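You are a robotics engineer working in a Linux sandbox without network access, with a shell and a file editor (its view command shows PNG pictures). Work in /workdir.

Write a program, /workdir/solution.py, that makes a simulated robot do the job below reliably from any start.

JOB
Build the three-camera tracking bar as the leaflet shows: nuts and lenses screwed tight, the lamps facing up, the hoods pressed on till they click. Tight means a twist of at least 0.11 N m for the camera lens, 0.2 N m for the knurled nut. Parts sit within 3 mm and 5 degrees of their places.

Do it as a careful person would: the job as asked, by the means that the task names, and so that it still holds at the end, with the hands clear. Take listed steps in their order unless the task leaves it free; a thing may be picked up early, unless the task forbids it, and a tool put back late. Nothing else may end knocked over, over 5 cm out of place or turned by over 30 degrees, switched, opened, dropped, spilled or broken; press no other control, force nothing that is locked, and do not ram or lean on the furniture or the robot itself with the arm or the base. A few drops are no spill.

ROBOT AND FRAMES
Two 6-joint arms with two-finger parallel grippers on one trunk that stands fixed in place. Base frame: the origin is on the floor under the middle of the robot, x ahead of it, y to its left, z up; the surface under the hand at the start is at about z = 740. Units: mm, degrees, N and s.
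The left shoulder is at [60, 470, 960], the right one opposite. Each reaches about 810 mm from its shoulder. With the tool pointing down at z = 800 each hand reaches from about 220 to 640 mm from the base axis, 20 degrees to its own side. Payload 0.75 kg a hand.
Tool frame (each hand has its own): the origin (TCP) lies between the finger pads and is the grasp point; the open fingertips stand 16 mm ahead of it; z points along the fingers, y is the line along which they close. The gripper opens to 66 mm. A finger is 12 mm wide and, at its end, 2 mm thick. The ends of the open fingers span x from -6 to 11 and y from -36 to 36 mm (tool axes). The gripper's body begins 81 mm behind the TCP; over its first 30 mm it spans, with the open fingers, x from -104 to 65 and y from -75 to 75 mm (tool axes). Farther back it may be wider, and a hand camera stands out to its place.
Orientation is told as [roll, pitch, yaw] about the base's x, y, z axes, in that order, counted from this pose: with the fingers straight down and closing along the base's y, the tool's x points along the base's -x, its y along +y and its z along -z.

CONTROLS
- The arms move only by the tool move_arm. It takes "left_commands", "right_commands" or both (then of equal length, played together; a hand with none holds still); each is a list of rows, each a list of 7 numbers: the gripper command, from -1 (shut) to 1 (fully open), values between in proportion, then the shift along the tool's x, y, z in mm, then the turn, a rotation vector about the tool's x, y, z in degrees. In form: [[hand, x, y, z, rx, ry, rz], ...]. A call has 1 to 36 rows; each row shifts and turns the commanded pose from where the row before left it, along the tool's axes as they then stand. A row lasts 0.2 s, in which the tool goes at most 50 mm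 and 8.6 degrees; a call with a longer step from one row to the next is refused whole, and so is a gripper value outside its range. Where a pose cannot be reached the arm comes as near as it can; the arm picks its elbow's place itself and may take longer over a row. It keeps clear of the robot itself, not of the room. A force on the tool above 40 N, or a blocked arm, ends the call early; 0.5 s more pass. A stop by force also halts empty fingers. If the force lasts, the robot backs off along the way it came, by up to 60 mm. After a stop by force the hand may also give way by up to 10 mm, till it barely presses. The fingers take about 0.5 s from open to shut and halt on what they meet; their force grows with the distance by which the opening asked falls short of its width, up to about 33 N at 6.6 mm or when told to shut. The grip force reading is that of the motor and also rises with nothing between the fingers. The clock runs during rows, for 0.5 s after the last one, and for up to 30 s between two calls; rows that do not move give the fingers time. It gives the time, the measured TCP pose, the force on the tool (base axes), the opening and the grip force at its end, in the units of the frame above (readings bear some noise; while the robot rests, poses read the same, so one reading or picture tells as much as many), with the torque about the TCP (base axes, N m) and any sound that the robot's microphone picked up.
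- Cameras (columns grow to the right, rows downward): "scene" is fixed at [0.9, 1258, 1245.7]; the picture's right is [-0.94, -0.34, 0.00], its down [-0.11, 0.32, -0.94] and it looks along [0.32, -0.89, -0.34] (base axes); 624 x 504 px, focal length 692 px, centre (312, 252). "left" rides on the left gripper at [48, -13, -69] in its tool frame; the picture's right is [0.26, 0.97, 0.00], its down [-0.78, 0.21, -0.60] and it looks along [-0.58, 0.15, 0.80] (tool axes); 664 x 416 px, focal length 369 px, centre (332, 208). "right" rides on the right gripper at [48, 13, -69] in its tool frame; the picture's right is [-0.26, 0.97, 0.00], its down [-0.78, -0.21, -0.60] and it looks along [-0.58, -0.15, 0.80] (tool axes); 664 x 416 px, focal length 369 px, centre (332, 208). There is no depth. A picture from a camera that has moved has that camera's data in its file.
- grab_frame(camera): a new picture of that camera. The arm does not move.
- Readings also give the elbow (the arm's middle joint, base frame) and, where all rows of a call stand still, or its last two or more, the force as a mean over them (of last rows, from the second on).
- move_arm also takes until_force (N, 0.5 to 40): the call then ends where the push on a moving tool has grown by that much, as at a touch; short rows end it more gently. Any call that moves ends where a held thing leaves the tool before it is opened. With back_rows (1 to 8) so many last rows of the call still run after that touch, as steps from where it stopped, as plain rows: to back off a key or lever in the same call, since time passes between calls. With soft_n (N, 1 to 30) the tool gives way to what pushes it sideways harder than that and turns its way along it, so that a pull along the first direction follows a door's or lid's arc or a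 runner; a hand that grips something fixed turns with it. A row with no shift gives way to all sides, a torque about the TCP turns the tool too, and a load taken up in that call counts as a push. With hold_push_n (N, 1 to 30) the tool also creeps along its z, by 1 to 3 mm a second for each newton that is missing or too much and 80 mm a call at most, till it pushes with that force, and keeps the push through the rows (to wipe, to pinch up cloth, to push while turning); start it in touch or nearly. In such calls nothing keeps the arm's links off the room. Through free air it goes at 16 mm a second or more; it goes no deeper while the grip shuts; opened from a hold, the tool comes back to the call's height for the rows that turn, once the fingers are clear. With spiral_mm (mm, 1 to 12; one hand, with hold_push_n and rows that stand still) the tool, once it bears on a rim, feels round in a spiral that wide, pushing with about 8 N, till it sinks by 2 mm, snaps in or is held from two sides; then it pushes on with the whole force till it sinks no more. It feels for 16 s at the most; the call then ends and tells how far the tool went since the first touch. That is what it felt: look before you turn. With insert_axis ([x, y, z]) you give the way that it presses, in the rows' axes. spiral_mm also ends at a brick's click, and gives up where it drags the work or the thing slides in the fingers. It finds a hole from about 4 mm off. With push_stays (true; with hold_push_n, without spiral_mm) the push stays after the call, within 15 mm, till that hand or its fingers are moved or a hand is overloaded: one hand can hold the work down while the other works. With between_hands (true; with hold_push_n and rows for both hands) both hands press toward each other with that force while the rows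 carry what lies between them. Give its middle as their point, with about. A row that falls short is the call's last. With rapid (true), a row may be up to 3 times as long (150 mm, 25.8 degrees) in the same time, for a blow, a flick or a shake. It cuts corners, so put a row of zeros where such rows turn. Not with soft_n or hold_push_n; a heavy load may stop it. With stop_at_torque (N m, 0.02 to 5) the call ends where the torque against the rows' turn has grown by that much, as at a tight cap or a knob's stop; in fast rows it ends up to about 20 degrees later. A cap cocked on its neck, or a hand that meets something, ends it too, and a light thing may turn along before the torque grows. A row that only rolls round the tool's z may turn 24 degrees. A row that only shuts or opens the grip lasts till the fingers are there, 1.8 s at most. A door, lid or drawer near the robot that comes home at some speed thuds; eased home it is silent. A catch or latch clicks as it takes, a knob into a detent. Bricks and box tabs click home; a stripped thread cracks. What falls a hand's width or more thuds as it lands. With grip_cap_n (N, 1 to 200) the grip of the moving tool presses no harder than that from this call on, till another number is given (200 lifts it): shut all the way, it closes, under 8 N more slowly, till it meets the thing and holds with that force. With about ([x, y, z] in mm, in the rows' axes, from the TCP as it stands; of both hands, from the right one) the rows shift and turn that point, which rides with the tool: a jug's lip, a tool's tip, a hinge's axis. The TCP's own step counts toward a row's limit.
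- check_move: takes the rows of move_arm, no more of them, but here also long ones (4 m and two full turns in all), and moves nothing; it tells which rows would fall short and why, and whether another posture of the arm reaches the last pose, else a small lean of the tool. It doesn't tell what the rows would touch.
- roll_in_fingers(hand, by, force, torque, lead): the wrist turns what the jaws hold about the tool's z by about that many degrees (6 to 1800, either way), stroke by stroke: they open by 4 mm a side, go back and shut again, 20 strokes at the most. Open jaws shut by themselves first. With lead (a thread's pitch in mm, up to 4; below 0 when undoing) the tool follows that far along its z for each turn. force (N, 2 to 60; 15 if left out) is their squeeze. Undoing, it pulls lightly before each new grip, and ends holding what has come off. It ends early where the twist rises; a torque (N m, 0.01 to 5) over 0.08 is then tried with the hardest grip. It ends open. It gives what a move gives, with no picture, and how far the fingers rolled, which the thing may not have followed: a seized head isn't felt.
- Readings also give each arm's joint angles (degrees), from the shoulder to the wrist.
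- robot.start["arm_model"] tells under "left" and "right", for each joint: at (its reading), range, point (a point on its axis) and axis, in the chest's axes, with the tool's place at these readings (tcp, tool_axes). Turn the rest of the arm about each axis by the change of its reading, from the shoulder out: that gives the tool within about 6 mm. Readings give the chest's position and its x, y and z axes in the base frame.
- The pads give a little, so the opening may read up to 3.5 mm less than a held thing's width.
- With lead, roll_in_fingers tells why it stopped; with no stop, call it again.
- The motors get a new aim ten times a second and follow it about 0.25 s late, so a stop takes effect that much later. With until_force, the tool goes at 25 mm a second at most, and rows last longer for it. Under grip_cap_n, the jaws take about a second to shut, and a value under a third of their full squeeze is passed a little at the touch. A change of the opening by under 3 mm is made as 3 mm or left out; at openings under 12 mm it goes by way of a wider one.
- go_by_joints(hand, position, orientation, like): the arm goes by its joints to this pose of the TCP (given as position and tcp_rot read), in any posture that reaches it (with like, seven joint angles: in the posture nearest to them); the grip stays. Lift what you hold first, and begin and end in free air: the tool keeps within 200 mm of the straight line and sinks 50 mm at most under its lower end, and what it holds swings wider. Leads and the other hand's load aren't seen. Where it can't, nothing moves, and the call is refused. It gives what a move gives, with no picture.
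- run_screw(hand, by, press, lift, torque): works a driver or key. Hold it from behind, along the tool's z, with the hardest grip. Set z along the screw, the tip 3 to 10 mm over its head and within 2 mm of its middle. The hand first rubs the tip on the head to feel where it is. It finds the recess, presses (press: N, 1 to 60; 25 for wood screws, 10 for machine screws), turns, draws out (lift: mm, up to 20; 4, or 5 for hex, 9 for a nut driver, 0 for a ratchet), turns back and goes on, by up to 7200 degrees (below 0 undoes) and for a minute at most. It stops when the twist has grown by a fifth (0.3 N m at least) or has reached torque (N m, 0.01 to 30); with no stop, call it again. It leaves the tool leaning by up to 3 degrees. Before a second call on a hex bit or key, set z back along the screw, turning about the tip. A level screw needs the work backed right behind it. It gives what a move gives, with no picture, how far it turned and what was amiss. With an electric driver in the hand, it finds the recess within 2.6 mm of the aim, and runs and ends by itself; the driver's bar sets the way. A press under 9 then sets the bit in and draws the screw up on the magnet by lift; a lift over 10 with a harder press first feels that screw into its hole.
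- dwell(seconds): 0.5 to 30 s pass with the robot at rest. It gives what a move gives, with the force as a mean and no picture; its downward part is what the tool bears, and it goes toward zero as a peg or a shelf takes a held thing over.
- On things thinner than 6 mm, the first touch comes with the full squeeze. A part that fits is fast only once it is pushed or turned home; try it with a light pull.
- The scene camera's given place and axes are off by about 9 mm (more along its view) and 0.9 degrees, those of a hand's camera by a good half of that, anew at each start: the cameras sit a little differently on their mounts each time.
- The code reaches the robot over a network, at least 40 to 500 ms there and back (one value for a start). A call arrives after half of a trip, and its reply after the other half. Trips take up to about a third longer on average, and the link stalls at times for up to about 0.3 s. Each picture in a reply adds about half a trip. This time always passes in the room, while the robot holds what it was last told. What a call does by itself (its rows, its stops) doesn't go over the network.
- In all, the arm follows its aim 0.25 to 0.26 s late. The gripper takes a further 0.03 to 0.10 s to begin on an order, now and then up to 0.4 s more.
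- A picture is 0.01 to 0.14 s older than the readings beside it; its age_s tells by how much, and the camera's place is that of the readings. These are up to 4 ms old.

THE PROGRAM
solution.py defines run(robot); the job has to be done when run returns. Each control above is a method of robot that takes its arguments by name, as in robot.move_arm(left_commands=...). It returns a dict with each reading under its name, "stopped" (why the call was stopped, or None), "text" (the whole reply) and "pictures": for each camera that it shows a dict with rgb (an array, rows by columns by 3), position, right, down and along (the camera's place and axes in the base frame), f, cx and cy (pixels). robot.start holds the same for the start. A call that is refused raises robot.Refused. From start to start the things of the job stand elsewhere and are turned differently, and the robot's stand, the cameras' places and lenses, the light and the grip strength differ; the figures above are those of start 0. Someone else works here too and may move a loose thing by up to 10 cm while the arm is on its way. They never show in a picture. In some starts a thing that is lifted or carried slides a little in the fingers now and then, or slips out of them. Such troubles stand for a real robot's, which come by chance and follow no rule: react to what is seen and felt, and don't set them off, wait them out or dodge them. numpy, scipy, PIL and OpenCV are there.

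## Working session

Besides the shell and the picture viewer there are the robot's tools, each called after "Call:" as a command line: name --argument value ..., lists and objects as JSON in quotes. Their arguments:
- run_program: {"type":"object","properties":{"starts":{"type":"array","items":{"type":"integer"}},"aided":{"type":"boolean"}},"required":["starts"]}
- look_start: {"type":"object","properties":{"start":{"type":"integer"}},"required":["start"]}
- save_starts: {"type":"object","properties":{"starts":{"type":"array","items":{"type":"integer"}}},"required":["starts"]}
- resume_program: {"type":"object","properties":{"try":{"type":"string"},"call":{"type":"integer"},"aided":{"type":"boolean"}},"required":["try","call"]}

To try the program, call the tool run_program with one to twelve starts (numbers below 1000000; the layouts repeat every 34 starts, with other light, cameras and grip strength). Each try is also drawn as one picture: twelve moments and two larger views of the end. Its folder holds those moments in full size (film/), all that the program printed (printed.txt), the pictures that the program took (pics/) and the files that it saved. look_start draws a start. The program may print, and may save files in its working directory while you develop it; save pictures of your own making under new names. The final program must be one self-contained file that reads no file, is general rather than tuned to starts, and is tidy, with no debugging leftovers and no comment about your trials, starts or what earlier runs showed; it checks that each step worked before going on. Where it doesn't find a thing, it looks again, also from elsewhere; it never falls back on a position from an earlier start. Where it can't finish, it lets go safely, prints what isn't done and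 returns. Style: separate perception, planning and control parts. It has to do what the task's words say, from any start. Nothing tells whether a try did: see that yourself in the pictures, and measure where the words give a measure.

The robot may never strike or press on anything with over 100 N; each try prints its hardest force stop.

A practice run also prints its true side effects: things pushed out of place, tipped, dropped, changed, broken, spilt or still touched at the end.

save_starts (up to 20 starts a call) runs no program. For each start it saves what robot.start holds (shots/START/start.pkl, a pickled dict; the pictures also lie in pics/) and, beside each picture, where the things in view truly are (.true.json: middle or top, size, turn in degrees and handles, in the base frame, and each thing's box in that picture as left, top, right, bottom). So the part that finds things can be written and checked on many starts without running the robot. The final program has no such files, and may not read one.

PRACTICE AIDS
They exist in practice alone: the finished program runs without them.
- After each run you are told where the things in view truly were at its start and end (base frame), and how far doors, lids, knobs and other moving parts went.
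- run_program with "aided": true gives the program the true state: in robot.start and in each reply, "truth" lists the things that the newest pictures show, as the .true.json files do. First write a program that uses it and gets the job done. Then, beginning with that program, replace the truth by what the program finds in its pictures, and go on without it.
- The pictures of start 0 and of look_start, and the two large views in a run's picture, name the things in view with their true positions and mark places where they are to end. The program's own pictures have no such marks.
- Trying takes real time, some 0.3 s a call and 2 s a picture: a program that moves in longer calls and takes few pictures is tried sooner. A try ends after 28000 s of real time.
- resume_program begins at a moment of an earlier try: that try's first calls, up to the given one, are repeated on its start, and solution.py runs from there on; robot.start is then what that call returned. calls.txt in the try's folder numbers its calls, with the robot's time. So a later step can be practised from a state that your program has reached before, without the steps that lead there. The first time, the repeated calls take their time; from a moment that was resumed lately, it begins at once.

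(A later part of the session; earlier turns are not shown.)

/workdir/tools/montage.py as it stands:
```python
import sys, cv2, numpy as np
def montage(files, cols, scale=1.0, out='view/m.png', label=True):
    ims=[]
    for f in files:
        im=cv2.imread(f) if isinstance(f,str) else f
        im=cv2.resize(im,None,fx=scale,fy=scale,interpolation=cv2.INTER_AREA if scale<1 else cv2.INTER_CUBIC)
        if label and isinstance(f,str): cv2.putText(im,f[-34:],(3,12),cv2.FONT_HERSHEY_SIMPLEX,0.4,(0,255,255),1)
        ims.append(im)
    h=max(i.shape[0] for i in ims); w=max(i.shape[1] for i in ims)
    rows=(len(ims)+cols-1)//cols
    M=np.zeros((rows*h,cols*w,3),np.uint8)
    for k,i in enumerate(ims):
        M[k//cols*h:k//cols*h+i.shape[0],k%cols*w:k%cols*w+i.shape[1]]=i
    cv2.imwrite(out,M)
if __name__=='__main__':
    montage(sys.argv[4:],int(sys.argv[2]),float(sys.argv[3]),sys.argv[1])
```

View /workdir/view/m.png

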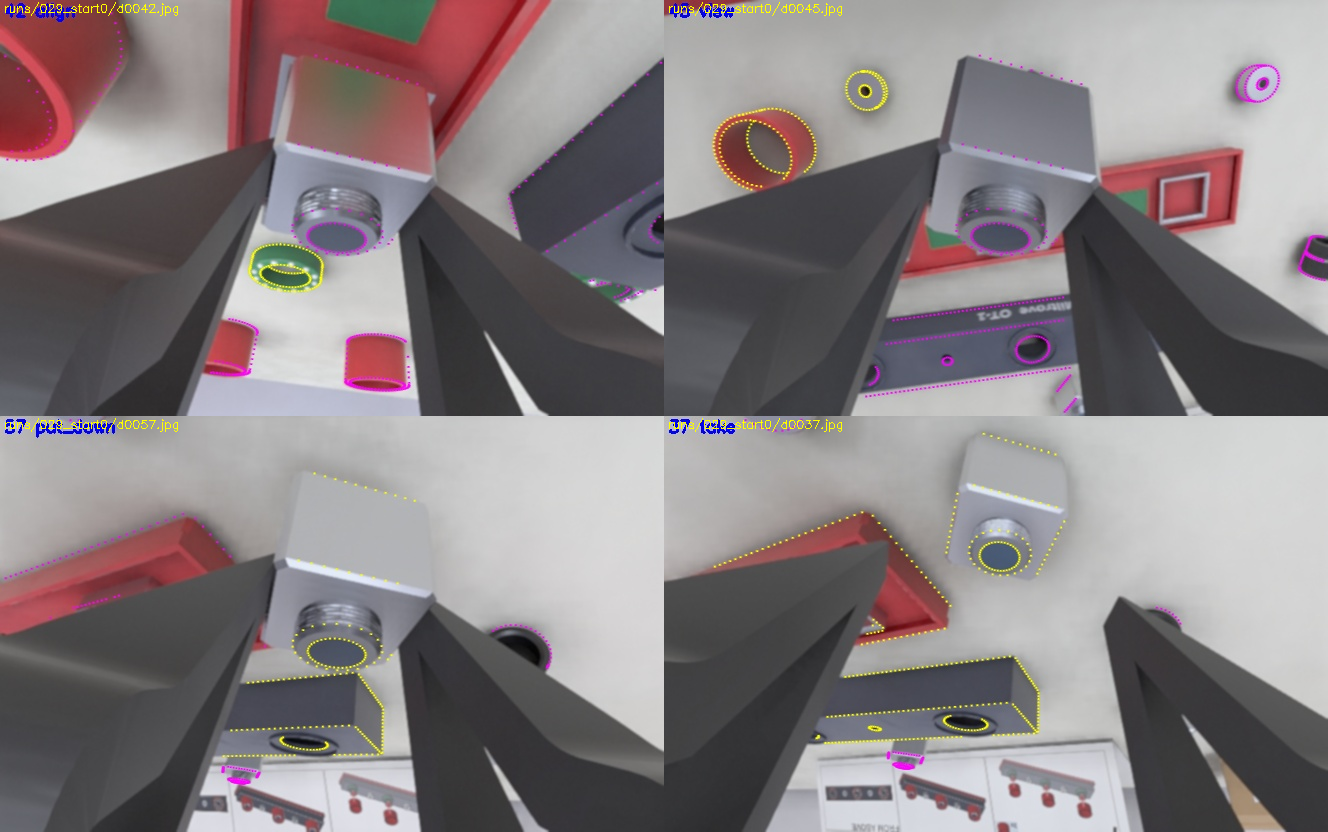

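```bash
cd /workdir; sed -n 20,152p runs/029_start2/out.txt | grep -v "^    look [0-9]* [lr] $" | cut -c1-230; python tools/montage.py view/m.png 2 1 runs/029_start2/d0209.jpg runs/029_start2/d0203.jpg
```

```text
== call 28 t 64 real 81 step camera x3 missing ['lamp ring', 'lens', 'camera']
    + new lens s0.00 [343.6 430.4 753.8] y-119.6 t90.0 |T [346.0, 429.0, 754.0] y-119.0 t90
    + new camera s0.00 [280.9 220.5 757.8] y-0.4 t0.1 |T [283.0, 220.0, 758.0] y180.0 t0
== call 31 t 69 real 88 step camera x3 missing ['lamp ring']
== call 33 t 73 real 93 step camera x3 missing ['lamp ring']
== call 36 t 80 real 100 step camera x3 missing ['lamp ring']
== call 38 t 84 real 103 step camera x3 missing ['lamp ring']
== call 41 t 90 real 111 step camera x3 missing ['lamp ring']
    + new ring s0.00 [ 319.8 -292.9  744.9] y1.1 t0.0 |T [320.0, -294.0, 745.0] y-156.0 t0
== call 44 t 98 real 119 step camera x3 missing []
  MOVE left chassis [453.1 -52.9 747.5] lean 0 twist 0.0 yaw -5 -> drag [437.  -40.  747.5] yaw 0
    look 47 l chassis s0.91 [454.9 -54.2 747.7] y84.9 t0.2 |T [455.0, -57.0, 770.0] y-95.0 t0
      settle 2 calls [ 1.8  0.8 -0.5]
    taken open 40.7 off [-1.1  0.3  0.4] F [ 9.6 -6.2  4.2]
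    look 56 l chassis s0.91 [438.1 -45.9 747.6] y89.6 t0.2 |T [438.0, -48.0, 770.0] y-90.0 t0
== call 56 t 122 real 149 step camera x3 missing []
  MOVE left camera [280.9 220.5 757.8] lean 0 twist 0 yaw -90 -> down [280.9  -0.  758.5] yaw -60
    look 58 l camera s0.90 [284.8 222.3 758.6] y-0.2 t0.1 |T [283.0, 220.0, 758.0] y180.0 t0
      settle 1 calls [-0.2  0.4 -0.1]
    taken open 33.1 off [-0.1 -0.5  0.4] F [0.  3.  1.7]
    look 63 l camera s0.92 [280.5   1.7 779.5] y30.4 t0.9 |T [278.0, -1.0, 778.0] y-150.0 t0
      press 3 [ 44.7 158.3   0.6] -> [ 44.5 158.1   0.6] F [-0.6  1.7 13. ]
    look 69 l camera s0.92 [280.9   0.7 759.9] y30.8 t0.2 |T [279.0, -2.0, 758.0] y-149.0 t0
== call 69 t 149 real 178 step camera x3 missing []
  MOVE right camera [280.9   0.7 759.9] lean 0 twist 0 yaw 31 -> ('slot', -160.0) [ 438.4 -205.3  768.9] yaw -0
    look 72 r camera s0.86 [279.2   0.6 758.5] y30.6 t0.2 |T [279.0, -2.0, 758.0] y-149.0 t0
      settle 2 calls [-1.5 -1.4 -3.4]
    taken open 33.1 off [ 2.4 -0.3  3.3] F [ 3.9 10.7  1. ]
    look 78 r chassis s0.85 [438.9 -45.1 748.3] y89.5 t0.3 |T [438.0, -48.0, 770.0] y-90.0 t0 ; camera s0.95 [ 437.  -203.9  795. ] y-0.7 t1.0 |T [436.0, -207.0, 794.0] y180.0 t1
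         rel [-158.6    0.7   35.4] tilt 1.0 yaw -0.14 T [-159.     0.6] 35.0 held [ 1.1  0.3 28.4] open 33.1
      settle 3 calls [-0.2  0.2 -0.4]
    look 82 r chassis s0.80 [438.8 -45.1 748.2] y89.6 t0.3 |T [438.0, -48.0, 770.0] y-90.0 t0 ; camera s0.95 [ 437.7 -205.1  785. ] y-0.7 t0.5 |T [437.0, -208.0, 784.0] y179.0 t1
         rel [-160.1    0.1   25.5] tilt 0.4 yaw -0.26 T [-160.    -0.2] 26.0 held [ 1.1  0.3 28.3] open 33.1
      press 4 [-159.5   -0.    10.9] -> [-159.5   -0.1   10.8] F [ 3.2  1.8 10.8]
    look 85 r chassis s0.80 [439.1 -45.2 748.2] y89.5 t0.3 |T [438.0, -48.0, 770.0] y-90.0 t0 ; camera s0.92 [ 438.1 -204.8  770.2] y-0.6 t0.3 |T [437.0, -208.0, 769.0] y180.0 t0
         rel [-159.6   -0.3   10.7] tilt 0.6 yaw -0.10 T [-160.    -0.3] 11.0 held [ 0.9  0.4 28.3] open 33.1
    look 89 r chassis s0.87 [438.7 -45.1 748.3] y89.5 t0.2 |T [438.0, -48.0, 770.0] y-90.0 t0 ; camera s0.93 [ 437.3 -204.6  771.1] y-0.6 t0.1 |T [437.0, -208.0, 769.0] y180.0 t0
         rel [-159.6    0.1   12. ] tilt 0.3 yaw -0.12 T [-160.    -0.3] 11.0
== call 89 t 187 real 222 step camera x3 missing []
== call 89 t 187 real 222 step camera x2 missing []
  MOVE left camera [458.5 282.7 759.1] lean 0 twist 0 yaw -49 -> down [325.9  -0.  758.5] yaw -60
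    look 92 l camera s0.93 [461.1 286.3 759.1] y41.4 t0.3 |T [462.0, 283.0, 758.0] y131.0 t0
      settle 2 calls [ 1.   0.2 -0.3]
    taken open 33.1 off [-1.1  1.9 -0. ] F [ 2.  -1.2  0.2]
    look 98 l camera s0.97 [329.8   2.3 779.7] y29.1 t0.9 |T [328.0, -1.0, 779.0] y119.0 t1
      press 3 [ 46.1 114.6   1.4] -> [ 46.1 114.6   1.4] F [ 1.5 -5.  10. ]
    look 104 l camera s0.89 [325.4   2.6 759.9] y30.1 t0.4 |T [324.0, -1.0, 758.0] y120.0 t0
== call 104 t 216 real 252 step camera x2 missing []
  MOVE right camera [325.4   2.6 759.9] lean 0 twist 0 yaw 30 -> ('slot', 0.0) [439.5 -45.  769.5] yaw -0
    look 107 r camera s0.91 [324.1   2.  758.6] y29.7 t0.2 |T [324.0, -1.0, 758.0] y120.0 t0
      settle 0 calls [ 0.1  0.8 -1.1]
    taken open 33.1 off [-0.4  0.4  1.5] F [-1.9 -3.4  4.9]
    look 111 r chassis s0.84 [438.7 -45.1 747.7] y89.6 t0.0 |T [438.0, -48.0, 770.0] y-90.0 t0 ; camera s0.95 [438.  -46.3 787.2] y-0.4 t0.5 |T [437.0, -50.0, 787.0] y90.0 t1
         rel [-1.4  0.8 28.5] tilt 0.6 yaw 0.04 T [-2.  1.] 28.0 held [ 3.5  0.4 30. ] open 33.1
      settle 5 calls [-0.4 -0.5 -1.4]
    look 117 r chassis s0.83 [438.6 -45.1 747.6] y89.6 t0.0 |T [438.0, -48.0, 770.0] y-90.0 t0 ; camera s0.96 [438.4 -45.5 783.4] y-0.2 t0.3 |T [438.0, -49.0, 783.0] y90.0 t1
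         rel [-0.5  0.2 24.8] tilt 0.4 yaw 0.18 T [-1. -0.] 24.0 held [ 3.5  0.5 30. ] open 33.1
      press 4 [ 2.  -3.1 20.1] -> [ 2.1 -3.3 20.1] F [-2.1 -2.   4.7]
      wiggle 1.5 -> [ 2.  -4.8 19.6] F [6.5 8.8 7. ]
      wiggle 2.5 -> [ 1.2 -7.8 19.9] F [0.6 1.2 5. ]
      wiggle 3.5 -> [ 1.  -9.2 19.9] F [-4.1 -5.4  3.7]
    look 123 r chassis s0.82 [438.8 -45.5 747.5] y89.8 t0.3 |T [438.0, -48.0, 770.0] y-90.0 t0 ; camera s0.97 [447.7 -44.3 778.5] y-1.7 t1.5 |T [447.0, -48.0, 778.0] y88.0 t1
         rel [ 1.4 -9.4 19.9] tilt 1.3 yaw -1.54 T [ 0. -9.] 19.0 held [ 3.4  0.6 29.9] open 33.1
    look 126 r chassis s0.90 [438.5 -45.4 747.6] y89.7 t0.3 |T [438.0, -48.0, 770.0] y-90.0 t0 ; camera s0.93 [450.8 -41.  789.6] y-1.7 t2.4 |T [450.0, -44.0, 789.0] y88.0 t2
         rel [  4.9 -13.   31. ] tilt 2.1 yaw -1.39 T [  4.1 -12. ] 30.0 held [ 3.4  0.6 30. ] open 33.1
      settle 5 calls [ 0.6 -0.8  0.2]
    look 132 r chassis s0.83 [438.6 -45.4 747.7] y89.6 t0.1 |T [438.0, -48.0, 770.0] y-90.0 t0 ; camera s0.96 [439.4 -46.3 784.6] y-0.0 t0.7 |T [439.0, -50.0, 784.0] y90.0 t1
         rel [-0.9 -1.  25.9] tilt 0.7 yaw 0.36 T [-2. -1.] 25.0 held [ 3.5  0.7 30. ] open 33.1
      settle 5 calls [ 0.   0.7 -2.2]
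    look 138 r chassis s0.84 [438.4 -45.2 747.5] y89.6 t0.1 |T [438.0, -48.0, 770.0] y-90.0 t0 ; camera s0.95 [438.6 -44.8 782.2] y-0.3 t0.2 |T [438.0, -48.0, 782.0] y89.0 t1
         rel [ 0.6 -0.2 23.7] tilt 0.2 yaw 0.07 T [0. 0.] 23.0 held [ 3.5  0.8 30. ] open 33.1
      press 4 [ 0.2  0.4 11.6] -> [ 0.1  0.4 11.5] F [-6.2 -7.2  6.5]
    look 141 r chassis s0.95 [438.8 -45.6 747.5] y89.6 t0.3 |T [438.0, -48.0, 770.0] y-90.0 t0 ; camera s0.92 [438.2 -45.1 770.1] y-0.3 t0.7 |T [438.0, -48.0, 770.0] y90.0 t1
         rel [ 0.2  0.6 11.6] tilt 0.9 yaw 0.12 T [0. 0.] 11.0 held [ 3.3  0.7 30. ] open 33.1
    look 145 r chassis s0.86 [438.  -45.2 747.4] y89.6 t0.0 |T [438.0, -48.0, 770.0] y-90.0 t0 ; camera s0.98 [437.5 -44.9 770.4] y-0.3 t0.1 |T [438.0, -48.0, 769.0] y90.0 t0
         rel [ 0.3  0.5 12. ] tilt 0.1 yaw 0.07 T [0. 0.] 11.0
== call 145 t 291 real 357 step camera x2 missing []
== call 145 t 291 real 357 step camera x1 missing []
  MOVE left camera [671.4 206.  757.9] lean 40 twist 0 yaw 2 -> down [580.9 320.  758.5] yaw 0
    - gone camera(stale) s0.00 [671.4 206.  757.9] y1.9 t0.1 |T [742.0, 223.0, 758.0] y178.0 t0
    + new camera s0.00 [732.4 226.7 758.4] y4.8 t0.1 |T [742.0, 223.0, 758.0] y178.0 t0
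    look 148 l camera(stale) s0.00 [671.4 206.  757.9] y1.9 t0.1 |T [742.0, 223.0, 758.0] y178.0 t0
  SETBACK <run_path>.Setback: the camera is not seen where it should be
== call 148 t 301 real 369 step camera x1 missing []
  MOVE left camera [732.4 226.7 758.4] lean 50 twist -15 yaw -10 -> drag [673.3 216.1 758.4] yaw -10
    look 150 l camera s0.85 [740.1 229.8 757.1] y-1.1 t0.2 |T [742.0, 223.0, 758.0] y178.0 t0
      settle 0 calls [ 0.6  0.5 -1.1]
    taken open 33.1 off [-0.   1.8  1.4] F [-12.7   5.8   4.9]
    look 157 l camera s0.66 [677.2 215.9 757.7] y-3.6 t0.1 |T [674.0, 210.0, 758.0] y169.0 t0
== call 157 t 317 real 389 step camera x1 missing []
  MOVE left camera [677.2 215.9 757.7] lean 40 twist 0 yaw -4 -> down [580.9 320.  758.5] yaw 0
    look 159 l camera s0.99 [675.5 215.3 756.3] y-11.0 t0.3 |T [674.0, 210.0, 758.0] y169.0 t0
      settle 0 calls [0.9 0.1 0.8]
    taken open 33.1 off [-1.3  0.6  0.2] F [-10.3   4.9   2.9]
    look 163 l camera(stale) s0.00 [581.6 318.1 780. ] y-0.3 t0.7 |T [580.0, 313.0, 782.0] y179.0 t1
      press 3 [ 366.5 -141.7    3.9] -> [ 366.2 -138.     0.7] F [ 0.6 -0.1  0.5]
    look 169 l camera s1.00 [577.6 320.6 757.6] y-0.7 t0.4 |T [575.0, 315.0, 758.0] y179.0 t0
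== call 169 t 339 real 417 step camera x1 missing []
  MOVE left camera [577.6 320.6 757.6] lean 0 twist 0 yaw -1 -> ('slot', 160.0) [439.1 114.8 769.4] yaw -0
    look 171 l camera s0.92 [573.3 318.  758.6] y-1.2 t0.1 |T [575.0, 315.0, 758.0] y179.0 t0
      settle 2 calls [-0.5 -0.6 -1.4]
    taken open 33.1 off [-1.   0.2  0.9] F [-0.2 -0.1  0.4]
    look 177 l chassis s0.86 [438.  -45.8 747.9] y89.5 t0.1 |T [438.0, -48.0, 770.0] y-90.0 t0 ; camera s0.98 [438.9 116.5 792.8] y-0.5 t0.8 |T [439.0, 114.0, 792.0] y179.0 t1
         rel [162.6   0.5  33.6] tilt 0.7 yaw -0.06 T [162.    0.3] 34.0 held [ 3.2 -0.2 29.9] open 33.1
      settle 5 calls [ 0.4 -0.  -0.3]
    look 183 l chassis s0.82 [437.7 -45.9 748.2] y89.5 t0.1 |T [438.0, -48.0, 770.0] y-90.0 t0 ; camera s0.97 [439.8 113.7 784.6] y-0.6 t0.0 |T [440.0, 112.0, 784.0] y179.0 t0
         rel [159.6  -0.5  25.3] tilt 0.1 yaw -0.11 T [160.   -0.5] 25.0 held [ 3.3 -0.3 29.8] open 33.1
      press 4 [158.5  -1.1  18.7] -> [160.2   0.7  14.4] F [-0.1  0.8  3.5]
      wiggle 1.5 -> [160.3   1.4  11.1] F [ 0.5 -0.5  3. ]
    look 187 l chassis s0.81 [437.3 -45.7 747.9] y89.6 t0.3 |T [437.0, -48.0, 770.0] y-90.0 t0 ; camera s0.95 [438.  114.3 770.1] y-0.9 t0.2 |T [438.0, 112.0, 769.0] y179.0 t0
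         rel [160.    0.5  10.6] tilt 0.2 yaw -0.51 T [160.    0.1] 11.0 held [ 3.2 -0.3 29.9] open 33.1
    look 191 l chassis s0.94 [437.3 -45.5 748.2] y89.7 t0.1 |T [437.0, -48.0, 770.0] y-90.0 t0 ; camera s0.98 [437.6 114.4 771. ] y-0.8 t0.0 |T [438.0, 112.0, 769.0] y179.0 t0
         rel [159.9   0.6  11.9] tilt 0.2 yaw -0.49 T [160.   -0.1] 11.0
== call 191 t 382 real 478 step camera x1 missing []
== call 191 t 382 real 478 step cover x1 missing []
  MOVE right cover [555.2 -47.6 754.9] lean 0 twist 0.0 yaw -0 -> drag [527.3 -60.  754.9] yaw -0
    look 194 r cover s0.95 [555.5 -47.1 756.3] y90.0 t0.2 |T [555.0, -50.0, 758.0] y-90.0 t0
      settle 0 calls [ 0.5 -0.5  2.4]
    taken open 28.6 off [-0.8 -0.5 -2. ] F [8.1 3.6 6.5]
    look 201 r cover s0.92 [533.  -58.5 757.4] y88.8 t0.1 |T [532.0, -62.0, 758.0] y-91.0 t0
== call 201 t 403 real 504 step cover x1 missing []
  MOVE right cover [533.  -58.5 757.4] lean 20 twist 0 yaw 89 -> ('slot', 0) [437.3 -45.5 768.2] yaw 90
    look 203 r cover s0.94 [533.7 -59.4 756.8] y88.9 t0.1 |T [532.0, -62.0, 758.0] y-91.0 t0
      settle 2 calls [-0.   0.9 -0.8]
    taken open 57.8 off [-0.6 -0.4  1.4] F [-14.5 -10.5   2.3]
    look 209 r chassis lost ; cover s0.84 [500.4 -49.9 812. ] y89.6 t0.8 |T [499.0, -52.0, 814.0] y-90.0 t1
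  SETBACK <run_path>.Setback: the chassis is not seen where it should be
```

View /workdir/view/m.png

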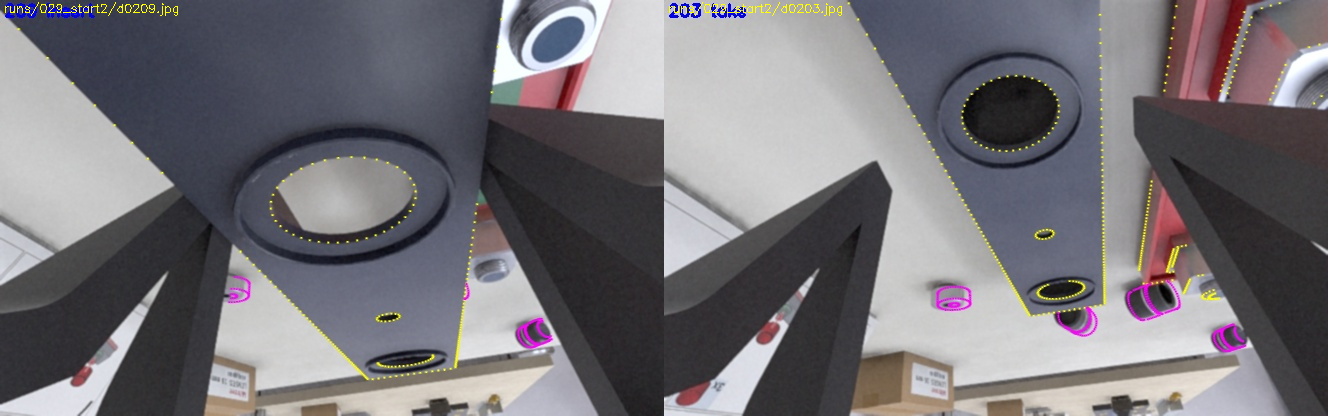

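```bash
cd /workdir && wc -l src/* dev/hooks.py
```

```text
      0 src/__pycache__
    117 src/a_geometry.py
     88 src/b_kinematics.py
    341 src/c_vision.py
    162 src/d_parts.py
    152 src/e_finding.py
    162 src/f_world.py
    446 src/g_plan.py
    196 src/h_arm.py
     14 src/head.txt
    281 src/i_skills.py
    140 src/j_job.py
    116 dev/hooks.py
   2215 totalwc: src/__pycache__: Is a directory
```

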